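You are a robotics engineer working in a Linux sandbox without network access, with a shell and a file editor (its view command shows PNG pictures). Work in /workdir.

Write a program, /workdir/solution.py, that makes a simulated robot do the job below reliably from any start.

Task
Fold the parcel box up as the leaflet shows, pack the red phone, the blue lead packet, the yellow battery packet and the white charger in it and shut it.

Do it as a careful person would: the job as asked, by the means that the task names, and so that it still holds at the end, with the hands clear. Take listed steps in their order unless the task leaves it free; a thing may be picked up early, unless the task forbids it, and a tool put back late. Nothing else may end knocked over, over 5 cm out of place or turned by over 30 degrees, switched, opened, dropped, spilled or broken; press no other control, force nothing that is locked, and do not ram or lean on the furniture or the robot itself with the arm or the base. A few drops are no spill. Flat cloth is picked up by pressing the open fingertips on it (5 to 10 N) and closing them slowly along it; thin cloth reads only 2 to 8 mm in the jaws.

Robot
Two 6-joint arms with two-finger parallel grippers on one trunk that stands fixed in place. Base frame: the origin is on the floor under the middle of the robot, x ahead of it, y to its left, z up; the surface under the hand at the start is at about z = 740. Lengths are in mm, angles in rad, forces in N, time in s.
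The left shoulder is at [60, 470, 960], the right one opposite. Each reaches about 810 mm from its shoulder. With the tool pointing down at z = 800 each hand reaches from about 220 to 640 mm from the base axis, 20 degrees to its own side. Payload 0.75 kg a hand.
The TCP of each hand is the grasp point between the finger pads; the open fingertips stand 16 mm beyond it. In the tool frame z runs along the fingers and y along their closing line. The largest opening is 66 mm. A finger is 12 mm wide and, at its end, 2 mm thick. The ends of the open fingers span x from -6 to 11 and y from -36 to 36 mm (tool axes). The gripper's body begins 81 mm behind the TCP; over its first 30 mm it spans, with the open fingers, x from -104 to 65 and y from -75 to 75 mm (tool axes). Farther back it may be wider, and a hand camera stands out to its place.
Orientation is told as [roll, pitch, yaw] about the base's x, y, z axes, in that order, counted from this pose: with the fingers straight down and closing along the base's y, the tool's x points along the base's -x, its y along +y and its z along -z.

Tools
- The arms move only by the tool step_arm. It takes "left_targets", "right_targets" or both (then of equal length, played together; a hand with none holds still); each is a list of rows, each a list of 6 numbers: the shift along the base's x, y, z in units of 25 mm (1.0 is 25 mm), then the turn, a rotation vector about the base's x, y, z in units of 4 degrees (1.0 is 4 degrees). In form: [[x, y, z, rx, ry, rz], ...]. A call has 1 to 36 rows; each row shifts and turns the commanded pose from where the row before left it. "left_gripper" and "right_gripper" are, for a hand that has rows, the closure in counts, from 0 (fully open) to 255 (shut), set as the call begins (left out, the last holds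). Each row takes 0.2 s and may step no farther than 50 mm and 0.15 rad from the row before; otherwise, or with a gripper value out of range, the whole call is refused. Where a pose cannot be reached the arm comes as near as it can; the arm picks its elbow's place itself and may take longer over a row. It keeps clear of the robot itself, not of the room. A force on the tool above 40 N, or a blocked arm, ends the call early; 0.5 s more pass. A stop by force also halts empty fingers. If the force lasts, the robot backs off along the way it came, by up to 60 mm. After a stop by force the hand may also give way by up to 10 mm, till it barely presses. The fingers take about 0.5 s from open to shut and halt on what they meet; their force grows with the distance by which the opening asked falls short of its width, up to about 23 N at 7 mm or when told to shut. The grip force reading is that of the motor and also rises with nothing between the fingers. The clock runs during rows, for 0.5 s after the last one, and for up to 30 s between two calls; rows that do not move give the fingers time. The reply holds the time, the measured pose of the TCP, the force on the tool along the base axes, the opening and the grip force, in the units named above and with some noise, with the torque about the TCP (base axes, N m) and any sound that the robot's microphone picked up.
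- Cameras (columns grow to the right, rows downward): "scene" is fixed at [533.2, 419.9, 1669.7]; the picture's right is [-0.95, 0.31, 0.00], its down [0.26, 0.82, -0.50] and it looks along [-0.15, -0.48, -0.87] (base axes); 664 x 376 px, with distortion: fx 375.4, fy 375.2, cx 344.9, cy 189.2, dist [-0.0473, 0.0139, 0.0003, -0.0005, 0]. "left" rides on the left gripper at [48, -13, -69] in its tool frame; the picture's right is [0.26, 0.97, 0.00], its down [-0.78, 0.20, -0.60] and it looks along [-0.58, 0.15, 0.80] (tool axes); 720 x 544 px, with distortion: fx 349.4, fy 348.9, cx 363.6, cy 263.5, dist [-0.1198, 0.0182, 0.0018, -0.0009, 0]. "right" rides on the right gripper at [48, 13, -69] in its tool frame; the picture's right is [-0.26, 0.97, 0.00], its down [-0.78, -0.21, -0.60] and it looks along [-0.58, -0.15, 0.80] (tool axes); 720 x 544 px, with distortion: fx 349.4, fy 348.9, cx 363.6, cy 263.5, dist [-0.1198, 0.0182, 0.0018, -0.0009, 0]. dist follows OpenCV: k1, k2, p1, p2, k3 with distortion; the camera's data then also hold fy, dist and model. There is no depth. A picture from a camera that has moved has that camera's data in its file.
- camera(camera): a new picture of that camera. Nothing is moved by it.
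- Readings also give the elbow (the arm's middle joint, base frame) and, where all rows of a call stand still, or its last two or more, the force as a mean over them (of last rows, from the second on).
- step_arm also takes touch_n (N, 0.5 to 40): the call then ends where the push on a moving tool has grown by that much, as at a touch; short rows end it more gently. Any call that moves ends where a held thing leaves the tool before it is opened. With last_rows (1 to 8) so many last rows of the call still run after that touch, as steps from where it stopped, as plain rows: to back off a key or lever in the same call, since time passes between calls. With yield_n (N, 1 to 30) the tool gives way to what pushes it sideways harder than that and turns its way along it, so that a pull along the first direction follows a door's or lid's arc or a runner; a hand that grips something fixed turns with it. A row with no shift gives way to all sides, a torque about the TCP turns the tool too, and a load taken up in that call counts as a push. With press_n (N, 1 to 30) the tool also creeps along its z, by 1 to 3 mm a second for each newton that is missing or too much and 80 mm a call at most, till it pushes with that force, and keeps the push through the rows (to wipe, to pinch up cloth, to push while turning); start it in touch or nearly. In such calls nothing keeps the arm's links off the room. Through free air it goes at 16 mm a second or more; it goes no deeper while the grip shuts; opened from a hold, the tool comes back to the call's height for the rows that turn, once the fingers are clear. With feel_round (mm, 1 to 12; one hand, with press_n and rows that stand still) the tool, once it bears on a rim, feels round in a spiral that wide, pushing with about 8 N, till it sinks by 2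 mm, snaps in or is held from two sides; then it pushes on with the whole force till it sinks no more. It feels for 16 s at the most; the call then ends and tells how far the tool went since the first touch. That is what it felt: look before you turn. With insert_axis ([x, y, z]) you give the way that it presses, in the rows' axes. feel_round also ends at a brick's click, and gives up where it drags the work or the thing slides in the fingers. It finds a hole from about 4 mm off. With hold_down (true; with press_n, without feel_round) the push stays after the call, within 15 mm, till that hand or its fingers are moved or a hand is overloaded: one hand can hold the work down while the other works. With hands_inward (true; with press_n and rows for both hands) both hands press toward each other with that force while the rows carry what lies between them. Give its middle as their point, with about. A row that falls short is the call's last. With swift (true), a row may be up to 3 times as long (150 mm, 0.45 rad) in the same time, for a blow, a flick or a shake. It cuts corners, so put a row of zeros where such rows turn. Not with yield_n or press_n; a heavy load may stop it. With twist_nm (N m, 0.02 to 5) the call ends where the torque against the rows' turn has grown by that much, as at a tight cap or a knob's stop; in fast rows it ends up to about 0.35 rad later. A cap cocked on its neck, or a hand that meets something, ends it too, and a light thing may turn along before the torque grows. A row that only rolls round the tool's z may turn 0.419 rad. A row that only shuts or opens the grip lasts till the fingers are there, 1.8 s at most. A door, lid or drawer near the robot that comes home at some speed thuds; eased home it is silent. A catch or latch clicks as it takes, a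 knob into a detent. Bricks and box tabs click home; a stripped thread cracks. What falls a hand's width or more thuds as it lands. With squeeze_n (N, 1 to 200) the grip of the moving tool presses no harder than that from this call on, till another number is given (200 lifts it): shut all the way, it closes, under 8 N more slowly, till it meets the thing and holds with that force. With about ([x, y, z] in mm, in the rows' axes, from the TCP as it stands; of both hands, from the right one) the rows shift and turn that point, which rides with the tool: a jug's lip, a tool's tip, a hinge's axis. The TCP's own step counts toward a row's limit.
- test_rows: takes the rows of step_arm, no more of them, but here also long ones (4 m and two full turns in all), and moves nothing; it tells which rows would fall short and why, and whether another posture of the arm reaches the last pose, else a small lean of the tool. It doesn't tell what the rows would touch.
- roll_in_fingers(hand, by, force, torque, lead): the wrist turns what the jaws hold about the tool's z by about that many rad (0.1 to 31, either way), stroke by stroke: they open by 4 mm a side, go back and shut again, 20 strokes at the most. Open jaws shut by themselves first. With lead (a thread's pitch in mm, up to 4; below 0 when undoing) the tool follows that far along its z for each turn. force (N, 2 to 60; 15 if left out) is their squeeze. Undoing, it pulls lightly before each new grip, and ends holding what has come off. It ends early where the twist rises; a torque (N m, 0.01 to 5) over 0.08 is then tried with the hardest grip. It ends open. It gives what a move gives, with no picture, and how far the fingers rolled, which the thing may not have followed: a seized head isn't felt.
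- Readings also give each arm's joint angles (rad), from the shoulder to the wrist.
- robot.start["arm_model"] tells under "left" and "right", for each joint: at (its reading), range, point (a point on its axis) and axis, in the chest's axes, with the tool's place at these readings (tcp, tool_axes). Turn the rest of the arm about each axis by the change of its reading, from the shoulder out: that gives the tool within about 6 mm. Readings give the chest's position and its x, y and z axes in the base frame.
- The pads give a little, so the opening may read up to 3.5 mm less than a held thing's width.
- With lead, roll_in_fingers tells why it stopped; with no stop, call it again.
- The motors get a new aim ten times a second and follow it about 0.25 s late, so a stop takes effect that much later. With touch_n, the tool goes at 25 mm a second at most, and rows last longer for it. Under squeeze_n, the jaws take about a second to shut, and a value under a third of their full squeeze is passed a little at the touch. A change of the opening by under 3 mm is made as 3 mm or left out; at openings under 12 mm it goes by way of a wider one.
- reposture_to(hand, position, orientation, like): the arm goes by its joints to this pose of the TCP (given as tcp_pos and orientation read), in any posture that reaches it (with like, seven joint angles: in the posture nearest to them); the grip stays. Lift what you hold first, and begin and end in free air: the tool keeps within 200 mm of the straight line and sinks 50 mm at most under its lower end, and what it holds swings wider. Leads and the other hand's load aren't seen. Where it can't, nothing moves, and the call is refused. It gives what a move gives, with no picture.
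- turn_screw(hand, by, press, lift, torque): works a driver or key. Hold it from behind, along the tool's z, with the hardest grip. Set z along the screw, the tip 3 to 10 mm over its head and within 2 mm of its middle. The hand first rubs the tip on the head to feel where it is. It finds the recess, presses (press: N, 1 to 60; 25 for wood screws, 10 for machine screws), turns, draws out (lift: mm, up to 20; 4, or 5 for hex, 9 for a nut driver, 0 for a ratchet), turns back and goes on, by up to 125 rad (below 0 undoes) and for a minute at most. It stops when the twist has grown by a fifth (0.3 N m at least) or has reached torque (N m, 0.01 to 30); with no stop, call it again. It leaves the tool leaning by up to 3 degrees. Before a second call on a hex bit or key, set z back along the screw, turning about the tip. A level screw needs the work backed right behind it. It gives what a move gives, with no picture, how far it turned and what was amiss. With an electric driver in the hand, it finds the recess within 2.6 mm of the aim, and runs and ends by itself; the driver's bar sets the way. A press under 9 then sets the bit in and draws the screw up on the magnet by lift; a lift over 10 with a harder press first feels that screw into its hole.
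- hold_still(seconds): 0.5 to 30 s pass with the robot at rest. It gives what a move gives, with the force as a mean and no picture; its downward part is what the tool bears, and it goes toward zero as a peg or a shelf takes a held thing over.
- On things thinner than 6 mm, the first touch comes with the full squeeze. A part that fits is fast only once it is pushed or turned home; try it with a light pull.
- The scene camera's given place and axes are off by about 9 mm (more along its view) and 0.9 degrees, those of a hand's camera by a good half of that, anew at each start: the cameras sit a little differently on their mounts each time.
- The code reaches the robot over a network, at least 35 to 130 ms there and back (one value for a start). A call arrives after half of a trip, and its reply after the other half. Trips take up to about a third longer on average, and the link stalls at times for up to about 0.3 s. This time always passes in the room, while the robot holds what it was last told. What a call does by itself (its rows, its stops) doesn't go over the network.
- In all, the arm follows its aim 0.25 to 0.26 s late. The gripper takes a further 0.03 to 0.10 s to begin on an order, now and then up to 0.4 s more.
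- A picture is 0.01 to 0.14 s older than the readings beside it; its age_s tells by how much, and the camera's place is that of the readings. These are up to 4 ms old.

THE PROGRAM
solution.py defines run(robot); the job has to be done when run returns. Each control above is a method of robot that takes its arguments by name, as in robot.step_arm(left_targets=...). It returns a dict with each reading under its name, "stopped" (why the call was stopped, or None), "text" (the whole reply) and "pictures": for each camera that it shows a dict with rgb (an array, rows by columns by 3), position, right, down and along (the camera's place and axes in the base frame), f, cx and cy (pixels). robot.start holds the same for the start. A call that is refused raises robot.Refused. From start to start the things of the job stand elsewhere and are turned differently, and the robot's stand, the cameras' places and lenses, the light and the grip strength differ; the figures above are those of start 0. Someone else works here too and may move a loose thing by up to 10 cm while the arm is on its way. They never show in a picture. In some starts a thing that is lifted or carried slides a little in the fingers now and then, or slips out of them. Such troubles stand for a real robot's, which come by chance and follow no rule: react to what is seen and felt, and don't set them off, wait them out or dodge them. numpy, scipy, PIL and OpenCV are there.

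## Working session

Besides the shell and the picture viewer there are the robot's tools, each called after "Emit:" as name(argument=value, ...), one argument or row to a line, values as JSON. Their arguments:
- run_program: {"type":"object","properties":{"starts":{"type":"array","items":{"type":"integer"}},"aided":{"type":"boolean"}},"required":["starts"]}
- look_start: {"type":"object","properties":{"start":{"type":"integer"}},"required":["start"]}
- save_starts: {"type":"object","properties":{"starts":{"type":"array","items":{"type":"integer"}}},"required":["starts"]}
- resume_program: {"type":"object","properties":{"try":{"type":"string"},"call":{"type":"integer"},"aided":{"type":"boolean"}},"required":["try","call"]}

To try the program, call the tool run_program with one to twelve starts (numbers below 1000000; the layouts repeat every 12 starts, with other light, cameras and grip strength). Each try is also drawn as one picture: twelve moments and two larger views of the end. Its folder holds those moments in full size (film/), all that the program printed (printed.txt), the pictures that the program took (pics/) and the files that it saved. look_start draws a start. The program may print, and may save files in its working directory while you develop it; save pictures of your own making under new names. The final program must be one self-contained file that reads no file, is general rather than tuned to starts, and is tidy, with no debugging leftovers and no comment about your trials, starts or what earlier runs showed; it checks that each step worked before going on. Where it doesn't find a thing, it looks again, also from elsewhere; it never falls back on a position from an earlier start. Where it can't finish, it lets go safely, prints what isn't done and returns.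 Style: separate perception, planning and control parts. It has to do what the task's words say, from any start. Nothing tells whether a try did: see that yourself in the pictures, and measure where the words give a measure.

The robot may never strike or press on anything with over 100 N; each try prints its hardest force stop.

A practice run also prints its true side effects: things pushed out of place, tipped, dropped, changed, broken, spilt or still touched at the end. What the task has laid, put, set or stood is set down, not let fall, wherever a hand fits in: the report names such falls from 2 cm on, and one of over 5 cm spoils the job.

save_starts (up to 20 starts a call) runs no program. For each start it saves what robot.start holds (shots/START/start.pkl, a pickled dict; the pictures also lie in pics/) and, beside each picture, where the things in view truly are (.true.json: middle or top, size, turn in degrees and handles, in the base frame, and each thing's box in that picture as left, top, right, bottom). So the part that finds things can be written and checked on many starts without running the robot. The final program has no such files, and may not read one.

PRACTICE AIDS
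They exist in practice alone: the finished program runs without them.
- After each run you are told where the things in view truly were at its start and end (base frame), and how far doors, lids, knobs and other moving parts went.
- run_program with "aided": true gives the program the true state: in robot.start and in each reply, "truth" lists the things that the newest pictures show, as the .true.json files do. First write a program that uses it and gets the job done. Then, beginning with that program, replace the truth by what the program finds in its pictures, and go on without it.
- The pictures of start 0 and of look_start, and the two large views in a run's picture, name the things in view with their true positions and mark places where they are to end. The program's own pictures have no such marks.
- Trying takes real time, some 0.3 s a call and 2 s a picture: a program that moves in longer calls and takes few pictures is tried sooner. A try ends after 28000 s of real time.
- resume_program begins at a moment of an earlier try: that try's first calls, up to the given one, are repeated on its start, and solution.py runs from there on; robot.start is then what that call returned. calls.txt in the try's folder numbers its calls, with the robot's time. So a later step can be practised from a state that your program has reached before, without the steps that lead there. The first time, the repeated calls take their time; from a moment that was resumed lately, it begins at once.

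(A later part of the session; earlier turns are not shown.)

```bash
cd /workdir; cat src/a_model.py
```

```text
"""Folds a flat parcel box with two arms, packs four things in it and shuts it.

Parts: models (arms, hands, box, things), perception, planning, control, and the job itself.
Lengths are in mm, forces in N, joint angles in rad, hinge and tool angles in degrees.

Box frame: origin on the table under the middle of the base, x across, y toward the lid, z up.
Tip frame: the tool frame moved forward to the fingertips.
"""
import itertools
import re
from collections import namedtuple

import cv2
import numpy as np
from scipy import ndimage
from scipy.spatial import ConvexHull
from scipy.spatial.transform import Rotation


# ======================================================================================
# Models
# ======================================================================================

class Trouble(Exception):
    """A step cannot be done as planned."""


Pose = namedtuple("Pose", "p R")
UP = np.array([0.0, 0.0, 1.0])
TABLE = 740.0


def turn(vector):
    return Rotation.from_rotvec(vector).as_matrix()


def turn_vector(R):
    return Rotation.from_matrix(R).as_rotvec()


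def about(axis, angle):
    """Rotation(s) by angle (rad) about the coordinate axis 0, 1 or 2."""
    c, s = np.cos(angle), np.sin(angle)
    i, j = (axis + 1) % 3, (axis + 2) % 3
    R = np.zeros(np.shape(angle) + (3, 3))
    R[..., axis, axis] = 1
    R[..., i, i] = R[..., j, j] = c
    R[..., j, i], R[..., i, j] = s, -s
    return R


def pitch(degrees):
    return about(1, np.radians(degrees))


def yaw(degrees):
    return about(2, np.radians(degrees))


def cos_sin(degrees):
    return np.cos(np.radians(degrees)), np.sin(np.radians(degrees))


def wrap(degrees):
    return (degrees + 180) % 360 - 180


def rotate(R, v):
    return (R @ np.asarray(v, float)[..., None])[..., 0]


def compose(a, b):
    return Pose(a.p + rotate(a.R, b.p), a.R @ b.R)


def place(pose, points):
    """Points given in a pose's frame, told in the outer frame."""
    return np.asarray(points, float) @ np.swapaxes(pose.R, -1, -2) + pose.p[..., None, :]


def on_table(spot, height=TABLE):
    """The frame(s) of a thing that lies at spot = (x, y, yaw)."""
    spot = np.asarray(spot, float)
    return Pose(np.stack([spot[..., 0], spot[..., 1], np.full(spot.shape[:-1], height)], -1), yaw(spot[..., 2]))


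class Solid:
    """A convex body: its corners, its face planes, and points spread along its edges."""

    def __init__(self, corners, spacing=8.0):
        self.corners = np.array(corners, float)
        planes = ConvexHull(self.corners).equations
        self.planes = planes[np.unique(planes.round(4) + 0.0, axis=0, return_index=True)[1]]
        touches = np.abs(self.corners @ self.planes[:, :3].T + self.planes[:, 3]) < 1e-3
        points, tangents, faces, edges = [], [], [], []
        for a, b in itertools.combinations(range(len(self.corners)), 2):
            shared = np.flatnonzero(touches[a] & touches[b])
            span = self.corners[b] - self.corners[a]
            length = np.linalg.norm(span)
            if len(shared) == 2 and length > 5:
                count = max(1, int(length / spacing))
                points += [self.corners[a] + span * (k + 0.5) / count for k in range(count)]
                tangents += [span / length] * count
                faces += [shared] * count
                edges += [a * 32 + b] * count
        self.points, self.tangents, self.faces, self.edges = map(np.array, (points, tangents, faces, edges))
        self.probes = np.concatenate([self.corners, self.points[::max(1, round(16 / spacing))]])

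    def outline(self, eye):
        """Which edge points lie on the silhouette, seen from eye (in the body's frame)."""
        facing = self.planes[:, :3] @ eye + self.planes[:, 3] > 0
        return facing[self.faces[:, 0]] != facing[self.faces[:, 1]]

    def hit(self, eye, rays):
        """How far along each ray the body begins (inf where it is missed)."""
        rate = rays @ self.planes[:, :3].T
        t = -(self.planes[:, :3] @ eye + self.planes[:, 3]) / np.where(np.abs(rate) < 1e-9, 1e-9, rate)
        enter = np.where(rate < 0, t, -np.inf).max(1)
        leave = np.where(rate >= 0, t, np.inf).min(1)
        return np.where((enter < leave) & (enter > 0), enter, np.inf)

    def distance(self, points):
        """A lower bound of the points' distance from the body."""
        return (points @ self.planes[:, :3].T + self.planes[:, 3]).max(-1)


def block(low, high, spacing=8.0):
    return Solid(list(itertools.product(*zip(low, high))), spacing)


# ---- arms ----

SIDES = ("left", "right")
OTHER = {"left": "right", "right": "left"}
HANDED = {"left": -1.0, "right": 1.0}
SHOULDER = {"left": np.array([60.0, 470, 960]), "right": np.array([60.0, -470, 960])}
JOINT_LOW = np.array([-3.054, -1.815, 0.035, -3.054, 0.0, -3.054])
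JOINT_HIGH = np.array([3.054, 1.2217, 3.1067, 3.054, 2.199, 3.054])
JOINT_AXES = (2, 1, 1, 2, 1, 2)
LINKS = np.array([[0, 0, 0], [59.5, 0, 300], [0, 0, 200], [0, 0, 100], [0, 0, 104.8], [0, 0, 111]])
TIP_AHEAD = 16.0
DOWN = np.diag([-1.0, 1, -1])

# An arm's calibration: how the real arm differs from the one that the readings assume.
ZEROS, FOOT, FOOT_TILT, LENGTHS = slice(0, 6), slice(6, 9), slice(9, 11), slice(11, 14)
CAMERA, CAMERA_TURN, REST, REST_TURN = slice(14, 17), slice(17, 20), slice(20, 23), slice(23, 26)
CALIBRATION_SIGMA = np.r_[0.02, 0.015, 0.015, 0.05, 0.05, 0.05, [3.5] * 3, [0.007] * 2, [1.0] * 3,
                          3.5, 3.5, 7.0, [0.006] * 3, [0.8] * 3, [0.002] * 3]
AS_READ = np.zeros(26)


def arm_chain(side, q, calibration=AS_READ):
    """The tip's pose, and each joint's place and axis."""
    links = LINKS.copy()
    links[[1, 2, 5], 2] += calibration[LENGTHS]
    p, R = SHOULDER[side] + calibration[FOOT], turn(np.r_[calibration[FOOT_TILT], 0])
    places, axes = [], []
    for angle, axis, link in zip(q + calibration[ZEROS], JOINT_AXES, links):
        sign = HANDED[side] if axis == 2 else 1
        places.append(p)
        axes.append(sign * R[:, axis])
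        R = R @ about(axis, sign * angle)
        p = p + R @ link
    return Pose(p + calibration[REST], turn(calibration[REST_TURN]) @ R), np.array(places), np.array(axes)


def tip_pose(side, q, calibration=AS_READ):
    return arm_chain(side, q, calibration)[0]


def jacobian(side, q):
    tip, places, axes = arm_chain(side, q)
    return np.vstack([np.cross(axes, tip.p - places).T, axes.T])


def joints_for(side, pose, calibration=AS_READ):
    """Joint readings, elbow up and wrist bent down, that put the tip at the pose(s); nan out of reach."""
    foot = turn(np.r_[calibration[FOOT_TILT], 0])
    R = foot.T @ turn(-calibration[REST_TURN]) @ pose.R
    upper, fore, hand = np.array([300, 300, 215.8]) + calibration[LENGTHS]
    wrist = (pose.p - calibration[REST] - calibration[FOOT] - SHOULDER[side]) @ foot - hand * R[..., 2]
    crank, upper = np.arctan2(LINKS[1, 0], upper), np.hypot(LINKS[1, 0], upper)
    bend = ((wrist ** 2).sum(-1) - upper ** 2 - fore ** 2) / (2 * upper * fore)
    bend = np.arccos(np.where(np.abs(bend) < 1, bend, np.nan))
    swing = np.arctan2(wrist[..., 1], wrist[..., 0])
    slope = np.arctan2(np.hypot(wrist[..., 0], wrist[..., 1]), wrist[..., 2])
    lift = slope - np.arctan2(fore * np.sin(bend), upper + fore * np.cos(bend)) - crank
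    M = np.swapaxes(about(2, swing) @ about(1, lift + bend + crank), -1, -2) @ R
    s = HANDED[side]
    return np.stack([s * swing, lift, bend + crank, s * np.arctan2(M[..., 1, 2], M[..., 0, 2]),
                     np.arccos(np.clip(M[..., 2, 2], -1, 1)), s * np.arctan2(M[..., 2, 1], -M[..., 2, 0])],
                    -1) - calibration[ZEROS]


# ---- hands (tip frame) ----

OPEN = 66.0
TIP_BACK, TIP_FRONT, TIP_MIDDLE = -1.7, 8.0, 3.1
# Cross sections of a finger: depth behind the tip, x from, x to, y from, y to (y from its pad outward).
FINGER_SECTIONS = ((0, TIP_BACK, TIP_FRONT, 0, 3), (40, -16.5, 16.1, 4.2, 20.4), (88, -30, 36, 5, 38))
HAND_BODY = [block((-30, -75, -122), (30, 75, -88)), block((-105, -21, -148), (-30, 21, -100)),
             block((30, -28, -107), (62, 28, -85)), block((-30, -30, -216), (30, 30, -122))]
DECK = block((-200, -610, 770), (195, 610, 833), 200)


def finger(sign, sections, spacing=8.0):
    return Solid([(x, sign * y, -depth) for depth, *span in sections for x in span[:2] for y in span[2:]], spacing)


FINGER_ENDS = {sign: finger(sign, FINGER_SECTIONS[:2], 3.0) for sign in (-1, 1)}
FINGER_ROOTS = {sign: finger(sign, FINGER_SECTIONS[1:]) for sign in (-1, 1)}


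def finger_pose(tip, sign, width):
    return Pose(tip.p + tip.R[:, 1] * sign * width / 2, tip.R)


def hand_bodies(tip, width):
    """The hand as (solid, pose) pairs, fingers first."""
    fingers = [(part[sign], finger_pose(tip, sign, width)) for sign in (-1, 1) for part in (FINGER_ENDS, FINGER_ROOTS)]
    return fingers + [(solid, tip) for solid in HAND_BODY]


# ---- the box (flat, in the box frame) ----

CARD = 2.6
SIDE_X, SIDE_LENGTH, EAR_Y = 101.5, 55.1, 78.3
FRONT_Y, TOP_Y, INNER_Y, INNER_EDGE = -81.7, -136.7, -143.3, -196.2
BACK_Y, LID_Y, FLAP_Y, FLAP_EDGE = 81.6, 136.8, 290.5, 339.0
WING_X, WING_LENGTH = 98.0, 47.5

Panel = namedtuple("Panel", "parent hinge axis solid")


def panel(parent, hinge, outward, outline):
    solid = Solid([(x, y, z) for x, y in outline for z in (0, CARD)])
    return Panel(parent, np.r_[hinge, CARD / 2], np.cross(np.r_[outward, 0], UP), solid)


def strip(half_width, near, far, far_half_width=None):
    tapered = far_half_width or half_width
    return [(-half_width, near), (half_width, near), (tapered, far), (-tapered, far)]


def side_name(sx):
    return "right side" if sx > 0 else "left side"


def wing_name(sx):
    return "right wing" if sx > 0 else "left wing"


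def ear_name(sx, sy):
    return f"{'right' if sx > 0 else 'left'} {'back' if sy > 0 else 'front'} ear"


def box_panels():
    ear = [(105, EAR_Y), (154.7, EAR_Y), (154.7, 118), (144, 137.5), (105, 137.5)]
    wing = [(WING_X, 143), (108, 144.5), (117, 150.5), (126.5, 161), (136.5, 177.5), (145.5, 197),
            (145.5, 266.5), (WING_X, 283.5)]
    panels = {
        "base": panel(None, (0, 0), (0, 1), strip(SIDE_X, FRONT_Y, BACK_Y)),
        "front wall": panel("base", (0, FRONT_Y), (0, -1), strip(102.8, FRONT_Y, TOP_Y)),
        "wall top": panel("front wall", (0, TOP_Y), (0, -1), strip(96.7, TOP_Y, INNER_Y)),
        "inner wall": panel("wall top", (0, INNER_Y), (0, -1), strip(96.7, INNER_Y, INNER_EDGE)),
        "back wall": panel("base", (0, BACK_Y), (0, 1), strip(102.8, BACK_Y, LID_Y)),
        "lid": panel("back wall", (0, LID_Y), (0, 1), strip(WING_X, LID_Y, FLAP_Y)),
        "flap": panel("lid", (0, FLAP_Y), (0, 1), strip(94, FLAP_Y, FLAP_EDGE, 82)),
    }
    for sx in (1, -1):
        side = [(sx * x, y) for x in (SIDE_X, SIDE_X + SIDE_LENGTH) for y in (-EAR_Y, EAR_Y)]
        panels[side_name(sx)] = panel("base", (sx * SIDE_X, 0), (sx, 0), side)
        panels[wing_name(sx)] = panel("lid", (sx * WING_X, 0), (sx, 0), [(sx * x, y) for x, y in wing])
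        for sy in (1, -1):
            panels[ear_name(sx, sy)] = panel(side_name(sx), (0, sy * EAR_Y), (0, sy), [(sx * x, sy * y) for x, y in ear])
    return panels


PANELS = box_panels()
HINGES = [name for name in PANELS if name != "base"]


def panel_poses(angles, frame=Pose(np.zeros(3), np.eye(3))):
    """Where each flat panel is carried by the hinge angles (a dict; those left out are flat)."""
    poses = {"base": frame}
    for name in HINGES:
        parent, hinge, axis, _ = PANELS[name]
        R = turn(axis * np.radians(angles.get(name, 0.0)))
        poses[name] = compose(poses[parent], Pose(hinge - R @ hinge, R))
    return poses


def carried_by(hinge):
    """The panels that turn with a hinge."""
    names = [hinge]
    for name in HINGES:
        if PANELS[name].parent in names:
            names.append(name)
    return names


# ---- the things to pack: width, length and height, and their place in the box ----

Thing = namedtuple("Thing", "size berth")
THINGS = {
    "red phone": Thing((49, 112, 17), (49, 5)),
    "blue lead packet": Thing((42, 85, 20), (-3, -14)),
    "yellow battery packet": Thing((44, 66, 16), (-52, 32)),
    "white charger": Thing((40, 52, 24), (-52, -32)),
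}
THING_SOLIDS = {name: block((-w / 2, -l / 2, 0), (w / 2, l / 2, h)) for name, ((w, l, h), _) in THINGS.items()}
THING_TOPS = {name: block((1 - w / 2, 1 - l / 2, h - 1), (w / 2 - 1, l / 2 - 1, h)) for name, ((w, l, h), _) in THINGS.items()}
```

```bash
cd /workdir; sed -n 1,330p src/b_perception.py
```

```text
# ======================================================================================
# Perception
# ======================================================================================

ARM = {"left": slice(0, 26), "right": slice(26, 52)}
SPOT, HEIGHT = slice(52, 55), 55
HINGE = {name: 56 + k for k, name in enumerate(HINGES)}
STATE_SIZE = 56 + len(HINGES)


def sample(image, uv):
    return ndimage.map_coordinates(image, [uv[..., 1], uv[..., 0]], order=1, mode="nearest")


def disc(radius):
    return cv2.getStructuringElement(cv2.MORPH_ELLIPSE, (2 * radius + 1, 2 * radius + 1))


def grow(mask, radius):
    return cv2.dilate(mask.astype(np.uint8), disc(radius)) > 0


def shrink(mask, radius):
    return cv2.erode(mask.astype(np.uint8), disc(radius)) > 0


def grey_balance(rgb, gains=None):
    """Channel gains that make the table, the commonest near-grey in a picture, neutral."""
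    pixels = cv2.blur(rgb, (5, 5))[::5, ::5].reshape(-1, 3).astype(float) + 1
    pixels = pixels[(pixels.mean(1) > 60) & (pixels.max(1) < 245)]
    tint = np.log(pixels[:, [0, 2]] / pixels[:, [1]])
    if gains is None:
        counts, xs, ys = np.histogram2d(*tint.T, bins=25, range=[[-0.15, 0.2], [-0.2, 0.15]])
        i, j = np.unravel_index(ndimage.gaussian_filter(counts, 1).argmax(), counts.shape)
        centre = np.array([xs[i], ys[j]])
    else:
        centre = -np.log(gains[[0, 2]])
    for _ in range(3):
        near = np.linalg.norm(tint - centre, axis=1) < 0.04
        if near.mean() > 0.1:
            centre = tint[near].mean(0)
    return np.exp(-np.array([centre[0], 0, centre[1]]))


class View:
    """A hand camera's picture, free of distortion and colour cast, with the posture it was taken in."""

    BORDER = 50

    def __init__(self, side, picture, joints, widths, gains):
        self.side, self.joints, self.widths = side, joints, widths
        axes = np.array([picture["right"], picture["down"], picture["along"]], float).T
        tip = tip_pose(side, joints[side])
        self.mount = Pose(tip.R.T @ (np.array(picture["position"]) - tip.p), tip.R.T @ turn(turn_vector(axes)))
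        self.focal = np.array([picture["f"], picture.get("fy", picture["f"])])
        self.centre = np.array([picture["cx"], picture["cy"]]) + self.BORDER
        self.shape = tuple(n + 2 * self.BORDER for n in picture["rgb"].shape[:2])
        lens = [np.array([[self.focal[0], 0, self.centre[0] - b], [0, self.focal[1], self.centre[1] - b], [0, 0, 1]])
                for b in (self.BORDER, 0)]
        maps = cv2.initUndistortRectifyMap(lens[0], np.array(picture.get("dist", [0.0] * 5)), None, lens[1],
                                           self.shape[::-1], cv2.CV_32FC1)
        rgb = cv2.remap(picture["rgb"].astype("f4"), *maps, cv2.INTER_LINEAR, borderMode=cv2.BORDER_REPLICATE)
        self.framed = cv2.remap(np.ones(picture["rgb"].shape[:2], np.uint8), *maps, cv2.INTER_NEAREST) > 0
        red, green, blue = np.moveaxis(cv2.GaussianBlur(rgb, (0, 0), 0.8) * gains.astype("f4"), 2, 0)
        total = red + green + blue + 12
        self.light = np.log(total)
        self.warm = (red - blue) / total
        self.green = (green - (red + blue) / 2) / total
        self.hidden = ~self.framed

    def camera(self, calibration):
        mount = compose(self.mount, Pose(calibration[CAMERA], turn(calibration[CAMERA_TURN])))
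        return compose(tip_pose(self.side, self.joints[self.side], calibration), mount)

    def project(self, camera, points):
        local = (points - camera.p) @ camera.R
        return local[..., :2] / np.maximum(local[..., 2:], 1) * self.focal + self.centre, local[..., 2]

    def rays(self, camera, uv):
        """The pixels' rays, scaled so that a length along them is a depth."""
        return np.concatenate([(uv - self.centre) / self.focal, np.ones(uv.shape[:-1] + (1,))], -1) @ camera.R.T

    def covered(self, camera, bodies, step=1):
        """The pixels, each step-th of them, that the bodies cover."""
        mask = np.zeros((-(-self.shape[0] // step), -(-self.shape[1] // step)), np.uint8)
        for solid, pose in bodies:
            corners = place(pose, solid.corners)
            uv, depth = self.project(camera, corners)
            if depth.min() < 10:
                cuts = [a + (b - a) * (da - 10) / (da - db) for a, da in zip(corners, depth)
                        for b, db in zip(corners, depth) if da >= 10 > db]
                uv = self.project(camera, np.array([*corners[depth >= 10], *cuts]).reshape(-1, 3))[0]
            if len(uv) > 2:
                cv2.fillConvexPoly(mask, cv2.convexHull((uv * (8 / step)).astype(np.int32)), 1, shift=3)
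        return mask > 0

    def shows(self, uv, mask=None):
        """Whether the pixels lie in the picture and clear of the robot (or in the given mask)."""
        u, v = np.rint(uv[..., 0]).astype(int), np.rint(uv[..., 1]).astype(int)
        inside = (u >= 0) & (v >= 0) & (u < self.shape[1]) & (v < self.shape[0])
        return inside & (~self.hidden if mask is None else mask)[v * inside, u * inside]

    def card(self):
        """+1 where a pixel has the colour of card, -1 where it has not, 0 where it doesn't tell."""
        telling = ~self.hidden & (self.warm < 0.4) & (self.warm > -0.1) & (self.green > -0.05)
        return np.clip((self.warm - 0.09) / 0.04, -1, 1) * telling


Edges = namedtuple("Edges", "points owner edge uv normal depth on_table")


def trace_edges(view, camera, bodies, owners, table):
    """Points on the visible outlines of the bodies numbered in owners; on_table marks those seen against it."""
    eyes = [(camera.p - pose.p) @ pose.R for _, pose in bodies]
    found = []
    for k in owners:
        solid, pose = bodies[k]
        keep = solid.outline(eyes[k])
        points = place(pose, solid.points[keep])
        uv, depth = view.project(camera, points)
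        along = view.project(camera, points + 0.5 * solid.tangents[keep] @ pose.R.T)[0] - uv
        inward = view.project(camera, points + 0.01 * (place(pose, solid.corners).mean(0) - points))[0] - uv
        normal = along[:, ::-1] * [1, -1] / (np.linalg.norm(along, axis=1, keepdims=True) + 1e-9)
        normal *= -np.sign((normal * inward).sum(1, keepdims=True))
        found.append((points, np.full(len(uv), k), 1024 * k + solid.edges[keep], uv, normal, depth))
    points, owner, edge, uv, normal, depth = map(np.concatenate, zip(*found))
    keep = (depth > 30) & view.shows(uv + 3 * normal) & view.shows(uv - 3 * normal)
    points, owner, edge, uv, normal, depth = (a[keep] for a in (points, owner, edge, uv, normal, depth))
    rays = view.rays(camera, np.concatenate([uv + k * normal for k in (-2.5, 1, 5)]))
    nearest = np.min([solid.hit(eye, rays @ pose.R) for (solid, pose), eye in zip(bodies, eyes)], 0)
    inner, outer, farther = nearest.reshape(3, -1)
    clear = np.isinf(outer) & np.isinf(farther)
    keep = (inner > depth - 12) & (clear | (np.minimum(outer, farther) > depth + 8))
    clear &= table.lies_behind(camera.p, rays[2 * len(uv):])
    return Edges(*(a[keep] for a in (points, owner, edge, uv, normal, depth, clear)))


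def edge_profiles(view, edges, reach):
    """Offsets along each edge point's normal, and how much of an edge the picture shows at them."""
    offsets = np.arange(-reach - 3, reach + 4)
    across = edges.uv[:, None] + offsets[:, None] * edges.normal[:, None]
    grid = across + np.arange(-4, 5, 2)[:, None, None, None] * (edges.normal[:, None, ::-1] * [1, -1])
    light, warm = (ndimage.gaussian_filter1d(sample(image, grid), 1.0, axis=2, order=1)
                   for image in (view.light, view.warm))
    against_table = -warm.mean(0) / 0.012
    against_any = 0.6 * np.hypot(light.mean(0) / 0.02, warm.mean(0) / 0.012) + 0.4 * np.abs(light).mean(0) / 0.02
    strength = np.where(edges.on_table[:, None], against_table, against_any)
    return offsets, strength * view.shows(across) * (np.abs(offsets) <= reach)


def best_offsets(offsets, strength, spread):
    """Where each profile peaks, nearer peaks being preferred, and how high."""
    rows = np.arange(len(strength))
    rank = np.sqrt(np.maximum(strength, 0)) * np.exp(-0.5 * (offsets / spread[:, None]) ** 2)
    rank[:, 1:-1] *= (strength[:, 1:-1] >= strength[:, 2:]) & (strength[:, 1:-1] >= strength[:, :-2])
    k = np.clip(rank.argmax(1), 1, len(offsets) - 2)
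    a, b, c = strength[rows, k - 1], strength[rows, k], strength[rows, k + 1]
    return offsets[k] + np.clip(0.5 * (a - c) / np.minimum(a - 2 * b + c, -1e-6), -1, 1), b


def climb(score, spot, steps):
    """Pattern search for the best spot near the given one."""
    spot, best = np.array(spot, float), score(spot)
    for step in steps:
        moves = np.concatenate([np.diag(step), -np.diag(step)])
        for _ in range(12):
            scores = [score(spot + move) for move in moves]
            if max(scores) <= best:
                break
            best, spot = max(scores), spot + moves[np.argmax(scores)]
    return spot, best


class TableMap:
    """Where the bare table top has been seen, and what has to be taken to stand elsewhere."""

    CELL, LOW, SHAPE = 5.0, np.array([50.0, -800.0]), (170, 320)

    def __init__(self):
        self.height = TABLE
        self.bare = self.inset = self.headroom = None

    def cells(self):
        xy = self.LOW + self.CELL * np.stack(np.indices(self.SHAPE), -1)
        return np.concatenate([xy, np.full(self.SHAPE + (1,), self.height)], -1)

    def index(self, points):
        return np.clip(np.rint((points[..., :2] - self.LOW) / self.CELL), 0, np.array(self.SHAPE) - 1).astype(int)

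    def at(self, grid, points):
        index = self.index(points)
        return grid[index[..., 0], index[..., 1]]

    def lies_behind(self, eye, rays):
        if self.bare is None:
            return np.ones(rays.shape[:-1], bool)
        reach = (self.height - eye[2]) / np.minimum(rays[..., 2:], -1e-3)
        return self.at(self.bare, eye + reach * rays)

    def under(self, bodies):
        mask = np.zeros(self.SHAPE, np.uint8)
        for solid, pose in bodies:
            corners = (place(pose, solid.corners)[:, 1::-1] - self.LOW[::-1]) / self.CELL
            cv2.fillConvexPoly(mask, cv2.convexHull((corners * 8).astype(np.int32)), 1, shift=3)
        return mask > 0

    def survey(self, sightings, blank, things, height):
        """Spreads out from the blank over all that is smooth and grey in the (view, camera) sightings."""
        self.height = height
        cells, known = self.cells(), self.under(blank)
        patches = []
        for view, camera in sightings:
            uv, depth = view.project(camera, cells)
            seen = view.shows(uv) & (depth > 50) & (np.linalg.norm(cells - camera.p, axis=-1) < 800)
            labels = ndimage.label(plain_grey(view))[0]
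            patches.append(seen * labels[tuple(np.rint(uv[..., ::-1] * seen[..., None]).astype(int).transpose(2, 0, 1))])
        bare = np.zeros(self.SHAPE, bool)
        seeds = grow(known, 3) & ~grow(known, 1)
        for _ in range(4):
            for patch in patches:
                hits, sizes = np.bincount(patch[seeds], minlength=patch.max() + 1), np.bincount(patch.ravel())
                bare |= (patch > 0) & ((hits > 15) & ((hits > 0.15 * sizes) | (hits > 60)))[patch]
            seeds |= shrink(bare, 1)
        filled = shrink(grow(bare | known | grow(self.under(things), 2), 3), 3)
        islands = ndimage.label(filled)[0]
        island = islands == np.bincount(islands[known]).argmax()
        hull = cv2.convexHull(np.argwhere(island & bare)[:, ::-1].astype(np.int32))
        self.bare = island & (cv2.fillConvexPoly(np.zeros(self.SHAPE, np.uint8), hull, 1) > 0)
        self.inset = (ndimage.distance_transform_edt(self.bare) - ndimage.distance_transform_edt(~self.bare)) * self.CELL
        blocked = ~self.bare & (np.cumsum(shrink(self.bare, 4), 0) > 0) | ~self.bare.any(0) & (cells[..., 0] > 350)
        self.headroom = (ndimage.distance_transform_edt(~blocked) - ndimage.distance_transform_edt(blocked)) * self.CELL

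    def clearance(self, points):
        """How far points are from what stands beyond the bare table, taken to be low at its rim and to rise."""
        beside, above = self.at(self.headroom, points), points[..., 2] - self.height
        return np.maximum(beside, np.maximum((above - 80 + 2 * np.minimum(beside, 0)) / 2.2, above - 300))


def plain_grey(view):
    light = cv2.GaussianBlur(view.light, (0, 0), 1.2)
    slope = np.hypot(*np.gradient(light))
    warm, green = (cv2.GaussianBlur(image, (0, 0), 2) for image in (view.warm, view.green))
    grey = (np.abs(warm - 0.005) < 0.045) & (np.abs(green) < 0.022) & ~view.hidden
    return shrink(grey & (slope < 0.018), 1)


def thing_colour(view, name):
    """+1 where a pixel has the thing's colour, -1 where it has not, 0 where it doesn't tell."""
    if name == "white charger":
        grey = (np.abs(view.warm) < 0.07) & (np.abs(view.green) < 0.03) & ~view.hidden
        around = [cv2.blur(image.astype("f4"), (151, 151)) for image in (view.light * grey, grey)]
        excess = view.light - around[0] / np.maximum(around[1], 1e-3)
        evidence = np.where(grey, np.clip((excess - 0.09) / 0.06, -1, 1), -1)
    elif name == "blue lead packet":
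        evidence = np.clip((-view.warm - 0.08) / 0.05, -1, 1)
    elif name == "yellow battery packet":
        evidence = np.clip(np.minimum(view.warm - 0.2, view.green - 0.05) / 0.03, -1, 1)
    else:
        faint = ndimage.label(shrink(grow((view.warm > 0.02) & (view.green < -0.022), 2), 2))[0]
        strong = np.bincount(faint[(view.warm > 0.13) & (view.green < -0.08)], minlength=faint.max() + 1)
        evidence = np.where((faint > 0) & (strong > 30)[faint], 1.0, -1.0)
    filled = np.zeros(view.shape, np.uint8)
    blobs = shrink(grow((evidence > 0.3) & ~view.hidden, 2), 2).astype(np.uint8)
    outlines = cv2.findContours(blobs, cv2.RETR_EXTERNAL, cv2.CHAIN_APPROX_SIMPLE)[0]
    for outline in outlines:
        cv2.fillConvexPoly(filled, cv2.convexHull(outline), 1)
    return np.where(filled, 1.0, evidence) * ~view.hidden


class ThingFinder:
    """Matches one thing's shape to its colour in one view."""

    def __init__(self, name, view, camera, height):
        self.name, self.view, self.camera, self.height = name, view, camera, height
        self.evidence = thing_colour(view, name)
        self.coarse = cv2.blur(self.evidence, (2, 2))[::2, ::2]
        self.sides = np.maximum(self.coarse, 0 if name == "white charger" else -1)

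    def masks(self, spot):
        pose = on_table(spot, self.height)
        return [self.view.covered(self.camera, [(solids[self.name], pose)], 2) for solids in (THING_TOPS, THING_SOLIDS)]

    def score(self, spot):
        top, whole = self.masks(spot)
        return self.coarse[top].sum() + 0.6 * self.sides[whole & ~top].sum()

    def quality(self, spot):
        """How well (up to 1) the thing fits there, and how much of its top is in sight."""
        top, whole = self.masks(spot)
        corners = place(on_table(spot, self.height), THING_TOPS[self.name].points)
        uv, depth = self.view.project(self.camera, corners)
        shown = (self.view.shows(uv) & (depth > 50)).mean()
        if shown < 0.3 or top.sum() < 20:
            return 0.0, 0.0
        beside = grow(whole, 5) & ~grow(whole, 1)
        return self.coarse[top & (self.coarse != 0)].mean() - 1.5 * (self.coarse[beside] > 0).mean(), shown

    def refine(self, spot):
        return climb(self.score, spot, [(3, 3, 4), (1, 1, 1.5)])[0]

    def candidates(self, allowed):
        width, length, tall = THINGS[self.name].size
        labels = ndimage.label(self.evidence > 0.3)[0]
        areas = np.bincount(labels.ravel())
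        for blob in np.flatnonzero(areas[1:] > 150) + 1:
            ray = self.view.rays(self.camera, np.argwhere(labels == blob).mean(0)[::-1])
            depth = (self.height + 0.75 * tall - self.camera.p[2]) / min(ray[2], -1e-3)
            middle = self.camera.p + depth * ray
            if 0.15 < areas[blob] * depth ** 2 / (width * length * self.view.focal.prod()) < 3.5 and allowed(middle):
                starts = sorted(([*middle[:2], angle] for angle in range(0, 180, 20)), key=self.score)[-2:]
                yield max((self.refine(climb(self.score, start, [(8, 8, 10)])[0]) for start in starts), key=self.score)


def find_thing(name, sightings, height, allowed):
    """The spot of a thing at this height that the (view, camera) sightings agree on best, or None."""
    finders = [ThingFinder(name, view, camera, height) for view, camera in sightings]
    best, most = None, 0.1
    for finder in finders:
        for spot in finder.candidates(allowed):
            quality, shown = finder.quality(spot)
            if quality < 0.5:
                continue
            merit = 0.0
            for other in finders:
                if other.quality(spot)[1]:
                    agreement, part = other.quality(other.refine(spot))
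                    merit += max(agreement - 0.5, -0.3) * part
            merit *= quality * shown ** 2 * (300 / np.linalg.norm(finder.camera.p - [*spot[:2], height])) ** 0.5
```

```bash
cd /workdir; sed -n 330,630p src/b_perception.py
```

```text
            merit *= quality * shown ** 2 * (300 / np.linalg.norm(finder.camera.p - [*spot[:2], height])) ** 0.5
            if merit > most:
                best, most = spot, merit
    return best


class Belief:
    """A Gaussian estimate of both arms' calibration, the box's place and its hinge angles."""

    def __init__(self):
        self.x = np.zeros(STATE_SIZE)
        self.x[HEIGHT] = TABLE
        self.P = np.diag(np.r_[CALIBRATION_SIGMA, CALIBRATION_SIGMA, 30, 30, 8, 3, [0.3] * len(HINGES)] ** 2)
        self.postures = {}
        self.table = TableMap()
        self.things = {}

    @property
    def spot(self):
        return self.x[SPOT].copy()

    @property
    def frame(self):
        return on_table(self.x[SPOT], self.x[HEIGHT])

    def calibration(self, side):
        return self.x[ARM[side]]

    def angle(self, hinge):
        return self.x[HINGE[hinge]]

    def angles(self, x=None):
        return dict(zip(HINGES, (self.x if x is None else x)[HEIGHT + 1:]))

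    def doubt(self, hinge):
        return np.sqrt(self.P[HINGE[hinge], HINGE[hinge]])

    def box_bodies(self, x=None):
        x = self.x if x is None else x
        poses = panel_poses(self.angles(x), on_table(x[SPOT], x[HEIGHT]))
        return [(PANELS[name].solid, poses[name]) for name in PANELS]

    def thing_bodies(self):
        return [(THING_SOLIDS[name], on_table(spot, self.x[HEIGHT])) for name, spot in self.things.items()]

    def loosen(self, index, sigma):
        index = np.arange(STATE_SIZE)[index]
        self.P[index, index] += np.square(sigma)

    def expect(self, hinge, angle, sigma):
        """Replaces what is known of a hinge."""
        k = HINGE[hinge]
        self.P[k], self.P[:, k] = 0, 0
        self.x[k], self.P[k, k] = angle, sigma ** 2

    def mask_robot(self, view):
        camera = view.camera(self.calibration(view.side))
        bodies = {side: hand_bodies(tip_pose(side, view.joints[side], self.calibration(side)), view.widths[side])
                  for side in SIDES}
        own = view.covered(camera, bodies[view.side][:4])
        other = view.covered(camera, bodies[OTHER[view.side]] + [(DECK, Pose(np.zeros(3), np.eye(3)))])
        black = (view.light < np.log(150)) & (np.abs(view.warm) < 0.08)
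        near = grow(own | other, 25)
        view.hidden = grow(own | other | ~view.framed | grow(shrink(black & near, 3), 3), 4)

    def take_in(self, view):
        """Readies the belief for a new view: what was left of the arm's error fades with the change of posture."""
        q = view.joints[view.side]
        fade = np.exp(-np.linalg.norm((q - self.postures.get(view.side, q)) * [2, 2, 2, 1, 1, 0.5]))
        rest = np.arange(STATE_SIZE)[ARM[view.side]][REST.start:]
        self.x[rest] *= fade
        self.P[rest] *= fade
        self.P[:, rest] *= fade
        self.loosen(rest, CALIBRATION_SIGMA[REST.start:] * np.sqrt(1.02 - fade ** 2))
        self.postures[view.side] = q
        self.mask_robot(view)

    def pixel_rates(self, view, x, edges, on_box):
        """How far each edge point moves along its normal, in pixels, for a change of each part of the state."""
        calibration = x[ARM[view.side]]
        camera = view.camera(calibration)
        slope = edges.normal * view.focal
        local = np.c_[slope, -(edges.normal * (edges.uv - view.centre)).sum(1)] / edges.depth[:, None]
        pull = local @ camera.R.T
        twists = []
        for k, sigma in enumerate(CALIBRATION_SIGMA * 1e-3):
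            moved = view.camera(calibration + sigma * np.eye(26)[k])
            twists.append(np.r_[moved.p - camera.p, turn_vector(moved.R @ camera.R.T)] / sigma)
        rates = np.zeros((len(pull), STATE_SIZE))
        rates[:, ARM[view.side]] = -np.c_[pull, np.cross(edges.points - camera.p, pull)] @ np.array(twists).T
        if not on_box:
            rates[:, ARM[view.side]] *= np.isin(np.arange(26), np.arange(CAMERA.start, CAMERA_TURN.stop))
            return rates
        frame = on_table(x[SPOT], x[HEIGHT])
        rates[:, SPOT] = np.c_[pull[:, :2], np.radians(np.cross(edges.points - frame.p, pull)[:, 2])]
        rates[:, HEIGHT] = pull[:, 2]
        poses, names = panel_poses(self.angles(x), frame), np.array(list(PANELS))[edges.owner]
        for name in HINGES:
            hinge, axis = place(poses[name], [PANELS[name].hinge])[0], poses[name].R @ PANELS[name].axis
            rates[:, HINGE[name]] = np.radians(np.cross(edges.points - hinge, pull) @ axis) * np.isin(names, carried_by(name))
        return rates

    def fit(self, view, measure, start, reaches, on_box=True):
        """The state and covariance that best explain the edges that measure(x, reach) finds."""
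        x, P = start.copy(), self.P
        for reach in reaches:
            edges, offsets, strength = measure(x, reach)
            if len(edges.uv) < 4:
                break
            J = self.pixel_rates(view, x, edges, on_box)
            spread = np.clip(2 * np.sqrt(((J @ self.P) * J).sum(1)), 2.5, reach)
            miss, peak = best_offsets(offsets, strength, spread)
            mm = view.focal[0] / edges.depth
            alike = np.unique(edges.edge, return_inverse=True, return_counts=True)
            variance = (0.6 ** 2 + (0.2 * mm) ** 2 + alike[2][alike[1]] * (0.3 * mm) ** 2) * np.where(edges.on_table, 1, 2.5)
            weight = np.clip(peak - 0.7, 0, 1) / variance
            width = np.maximum(0.25 * spread, 0.7 * mm + 0.5)
            origin, residual = x, miss
            for _ in range(4):
                trust = weight / (1 + (residual / width) ** 2) ** (1 if reach > 6 else 2)
                P = np.linalg.solve(np.eye(STATE_SIZE) + self.P @ (J.T * trust) @ J, self.P)
                x = self.x + P @ (J.T * trust) @ (miss + J @ (origin - self.x))
                residual = miss - J @ (x - origin)
        return x, (P + P.T) / 2

    def fit_fingers(self, view):
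        """Places the camera on the hand by the outlines of the open fingers."""
        def measure(x, reach):
            calibration = x[ARM[view.side]]
            tip = tip_pose(view.side, view.joints[view.side], calibration)
            bodies = [(FINGER_ENDS[sign], finger_pose(tip, sign, view.widths[view.side])) for sign in (-1, 1)]
            edges = trace_edges(view, view.camera(calibration), bodies, (0, 1), TableMap())
            edges = Edges(*(a[(edges.points - tip.p) @ tip.R[:, 2] > -32] for a in edges))
            offsets = np.arange(-reach - 3, reach + 4)
            light = sample(view.light, edges.uv[:, None] + offsets[:, None] * edges.normal[:, None])
            dark_within = ndimage.minimum_filter1d(light, 7, axis=1) < np.log(230)
            rise = ndimage.gaussian_filter1d(np.exp(light), 1.0, axis=1, order=1)
            return edges, offsets, dark_within * rise / 12

        view.hidden = ~view.framed
        self.x, self.P = self.fit(view, measure, self.x, (36, 24, 14, 8, 5, 3), on_box=False)
        self.mask_robot(view)

    def fit_box(self, view, start, reaches, ignore=()):
        owners = [k for k, name in enumerate(PANELS) if name not in ignore]

        def measure(x, reach):
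            edges = trace_edges(view, view.camera(x[ARM[view.side]]), self.box_bodies(x), owners, self.table)
            return edges, *edge_profiles(view, edges, reach)

        return self.fit(view, measure, start, reaches)

    def support(self, view, x, names=tuple(PANELS)):
        """For each visible edge point of the panels, how well (0 to 1) the picture bears it out."""
        owners = [k for k, name in enumerate(PANELS) if name in names]
        edges = trace_edges(view, view.camera(x[ARM[view.side]]), self.box_bodies(x), owners, self.table)
        if not len(edges.uv):
            return edges, np.zeros(0)
        offsets, strength = edge_profiles(view, edges, 3)
        return edges, np.clip((strength * np.exp(-0.5 * (offsets / 3) ** 2)).max(1) / 1.5 - 0.33, 0, 1)

    def card_evidence(self, view, step):
        """The view's card colour, thinned out. The floor's colour is much the same, only a little less yellow."""
        card = cv2.blur(view.card(), (step, step))[::step, ::step]
        if self.table.bare is None:
            yellow = cv2.blur(view.green, (15, 15))[::step, ::step]
            return np.minimum(card, card * np.clip((yellow - 0.002) / 0.004, 0, 1) + (card < 0))
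        uv = np.stack(np.meshgrid(np.arange(0, view.shape[1], step), np.arange(0, view.shape[0], step)), -1)
        camera = view.camera(self.calibration(view.side))
        return np.where(self.table.lies_behind(camera.p, view.rays(camera, uv)), card, np.minimum(card, 0.3 * card))

    def misfit(self, view, x):
        """The share of the box's area in the picture on which picture and state clearly disagree."""
        card = self.card_evidence(view, 4)
        model = view.covered(view.camera(x[ARM[view.side]]), self.box_bodies(x), 4)
        wrong = shrink(model & (card < -0.5), 1).sum()
        if self.table.bare is not None:
            wrong += shrink(~model & (card > 0.5), 1).sum()
        return wrong / max((model & (card != 0)).sum(), 500)

    def search_spots(self, views, shifts, turns, count):
        """The distinct spots, of all the shifts and turns, at which the box best covers the card in the views."""
        evidence = [(view, view.camera(self.calibration(view.side)), self.card_evidence(view, 8)) for view in views]
        poses = panel_poses(self.angles())
        bodies = [(PANELS[name].solid, poses[name]) for name in PANELS]

        def score(spot):
            frame, total = on_table(spot, self.x[HEIGHT]), 0
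            for view, camera, card in evidence:
                mask = view.covered(Pose((camera.p - frame.p) @ frame.R, frame.R.T @ camera.R), bodies, 8)
                total += card[mask].sum() - 0.7 * np.maximum(card[grow(mask, 4) & ~mask], 0).sum()
            return total

        def distinct(spots, shift, angle):
            kept = []
            for spot in spots:
                if all(np.hypot(*(spot - other)[:2]) > shift or abs(wrap(spot[2] - other[2])) > angle for other in kept):
                    kept.append(spot)
            return kept

        spots = sorted((self.spot + spot for spot in itertools.product(shifts, shifts, turns)), key=score, reverse=True)
        peaks = [climb(score, spot, [(20, 20, 8), (8, 8, 3), (3, 3, 1)])
                 for spot in distinct(spots[:150], 70, 25)[:3 * count]]
        return distinct([spot for spot, _ in sorted(peaks, key=lambda peak: -peak[1])], 30, 15)[:count]

    def search_hinge(self, view, x, hinge, low, high, unsure):
        """The angle between low and high that the view bears out best, and by how much it beats distant ones."""
        names = [name for name in carried_by(hinge)
                 if not any(name in carried_by(other) for other in unsure if other in carried_by(hinge)[1:])]
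        skipped = [name for other in unsure if other != hinge for name in carried_by(other) if name not in names]
        camera, card = view.camera(x[ARM[view.side]]), self.card_evidence(view, 3)
        angles, scores, trial = np.arange(low, high + 1, 2.0), [], x.copy()
        for trial[HINGE[hinge]] in angles:
            bodies = [body for name, body in zip(PANELS, self.box_bodies(trial)) if name not in skipped]
            edges, borne = self.support(view, trial, names)
            scores.append((borne - 0.45).sum() + card[view.covered(camera, bodies, 3)].sum() / 40)
        scores = np.array(scores) - 0.5 * ((angles - self.angle(hinge)) / max(self.doubt(hinge), 10)) ** 2
        best = scores.argmax()
        return angles[best], scores[best] - scores[np.abs(angles - angles[best]) > 9].max(initial=scores.min())

    def update(self, view, unsure=None, search=True):
        """Corrects the belief by a view; unsure maps hinges to the ranges that they may lie in.

        Returns how many edge points bear the result out, none where the picture could not be explained."""
        unsure = dict(unsure or {})
        saved = self.x.copy(), self.P.copy()
        for lost in (False, True)[:1 + search]:
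            loose = [name for hinge in unsure for name in carried_by(hinge)]
            if lost:
                self.x[SPOT] = self.search_spots([view], (-80, -40, 0, 40, 80), (-16, 0, 16), 1)[0]
                self.loosen(SPOT, (15, 15, 5))
            x = self.x
            if unsure:
                x = self.fit_box(view, x, (24, 14, 8, 5), loose)[0]
                waiting = dict(unsure)
                for hinge, (low, high) in unsure.items():
                    x[HINGE[hinge]], lead = self.search_hinge(view, x, hinge, low, high, waiting)
                    if lead > 2:
                        self.expect(hinge, x[HINGE[hinge]], 4)
                        del waiting[hinge]
                loose = [name for hinge in waiting for name in carried_by(hinge)]
            x, P = self.fit_box(view, x, (10, 6, 4, 3) if unsure else (28, 18, 11, 7, 4, 3), loose)
            edges, borne = self.support(view, x, [name for name in PANELS if name not in loose])
            outline = borne[edges.on_table]
            if self.misfit(view, x) < (0.15 if loose else 0.04) and outline.sum() + 2 > 0.7 * len(outline):
                self.x, self.P = x, P
                return borne.sum()
            self.x, self.P = saved[0].copy(), saved[1].copy()
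        return 0

    def find_blank(self, views):
        """Looks for the flat blank anywhere before the robot; returns how many edge points bear it out."""
        self.x[SPOT] = 420, -60, 180
        for view in views:
            self.mask_robot(view)
        prior, results = (self.x.copy(), self.P.copy()), []

        def go_through(x, P, count):
            self.x, self.P, self.postures, total = x.copy(), P.copy(), {}, 0
            shown = [len(self.support(view, x)[1]) for view in views]
            for k in np.argsort(shown)[::-1][:count]:
                if shown[k] > 15:
                    self.take_in(views[k])
                    total += self.update(views[k])
            return total, self.x, self.P

        richest = sorted(views, key=lambda view: (view.card() > 0).sum())[-4:]
        for spot in self.search_spots(richest, range(-180, 181, 60), range(-180, 180, 20), 3):
            prior[0][SPOT] = spot
            results.append(go_through(*prior, 4))
        x = max(results, key=lambda result: result[0])[1]
        return go_through(x, prior[1] * 0.5, len(views))[0]

    def sightings(self, views):
        for view in views:
            self.mask_robot(view)
        return [(view, view.camera(self.calibration(view.side))) for view in views]

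    def map_table(self, views):
        self.table.survey(self.sightings(views), self.box_bodies(), self.thing_bodies(), self.x[HEIGHT])

    def find_on_table(self, name, views):
        """Looks for a thing on the table, beside the box and the other things; returns whether it was seen."""
        others = [body for other, body in zip(self.things, self.thing_bodies()) if other != name] + self.box_bodies()[:1]

        def allowed(point):
            free = all(solid.distance((point * [1, 1, 0] + [0, 0, pose.p[2]] - pose.p) @ pose.R) > 8 for solid, pose in others)
            return free and self.table.at(self.table.inset, point) > -50

        spot = find_thing(name, self.sightings(views), self.x[HEIGHT], allowed)
        if spot is not None:
            self.things[name] = spot
        return spot is not None
```

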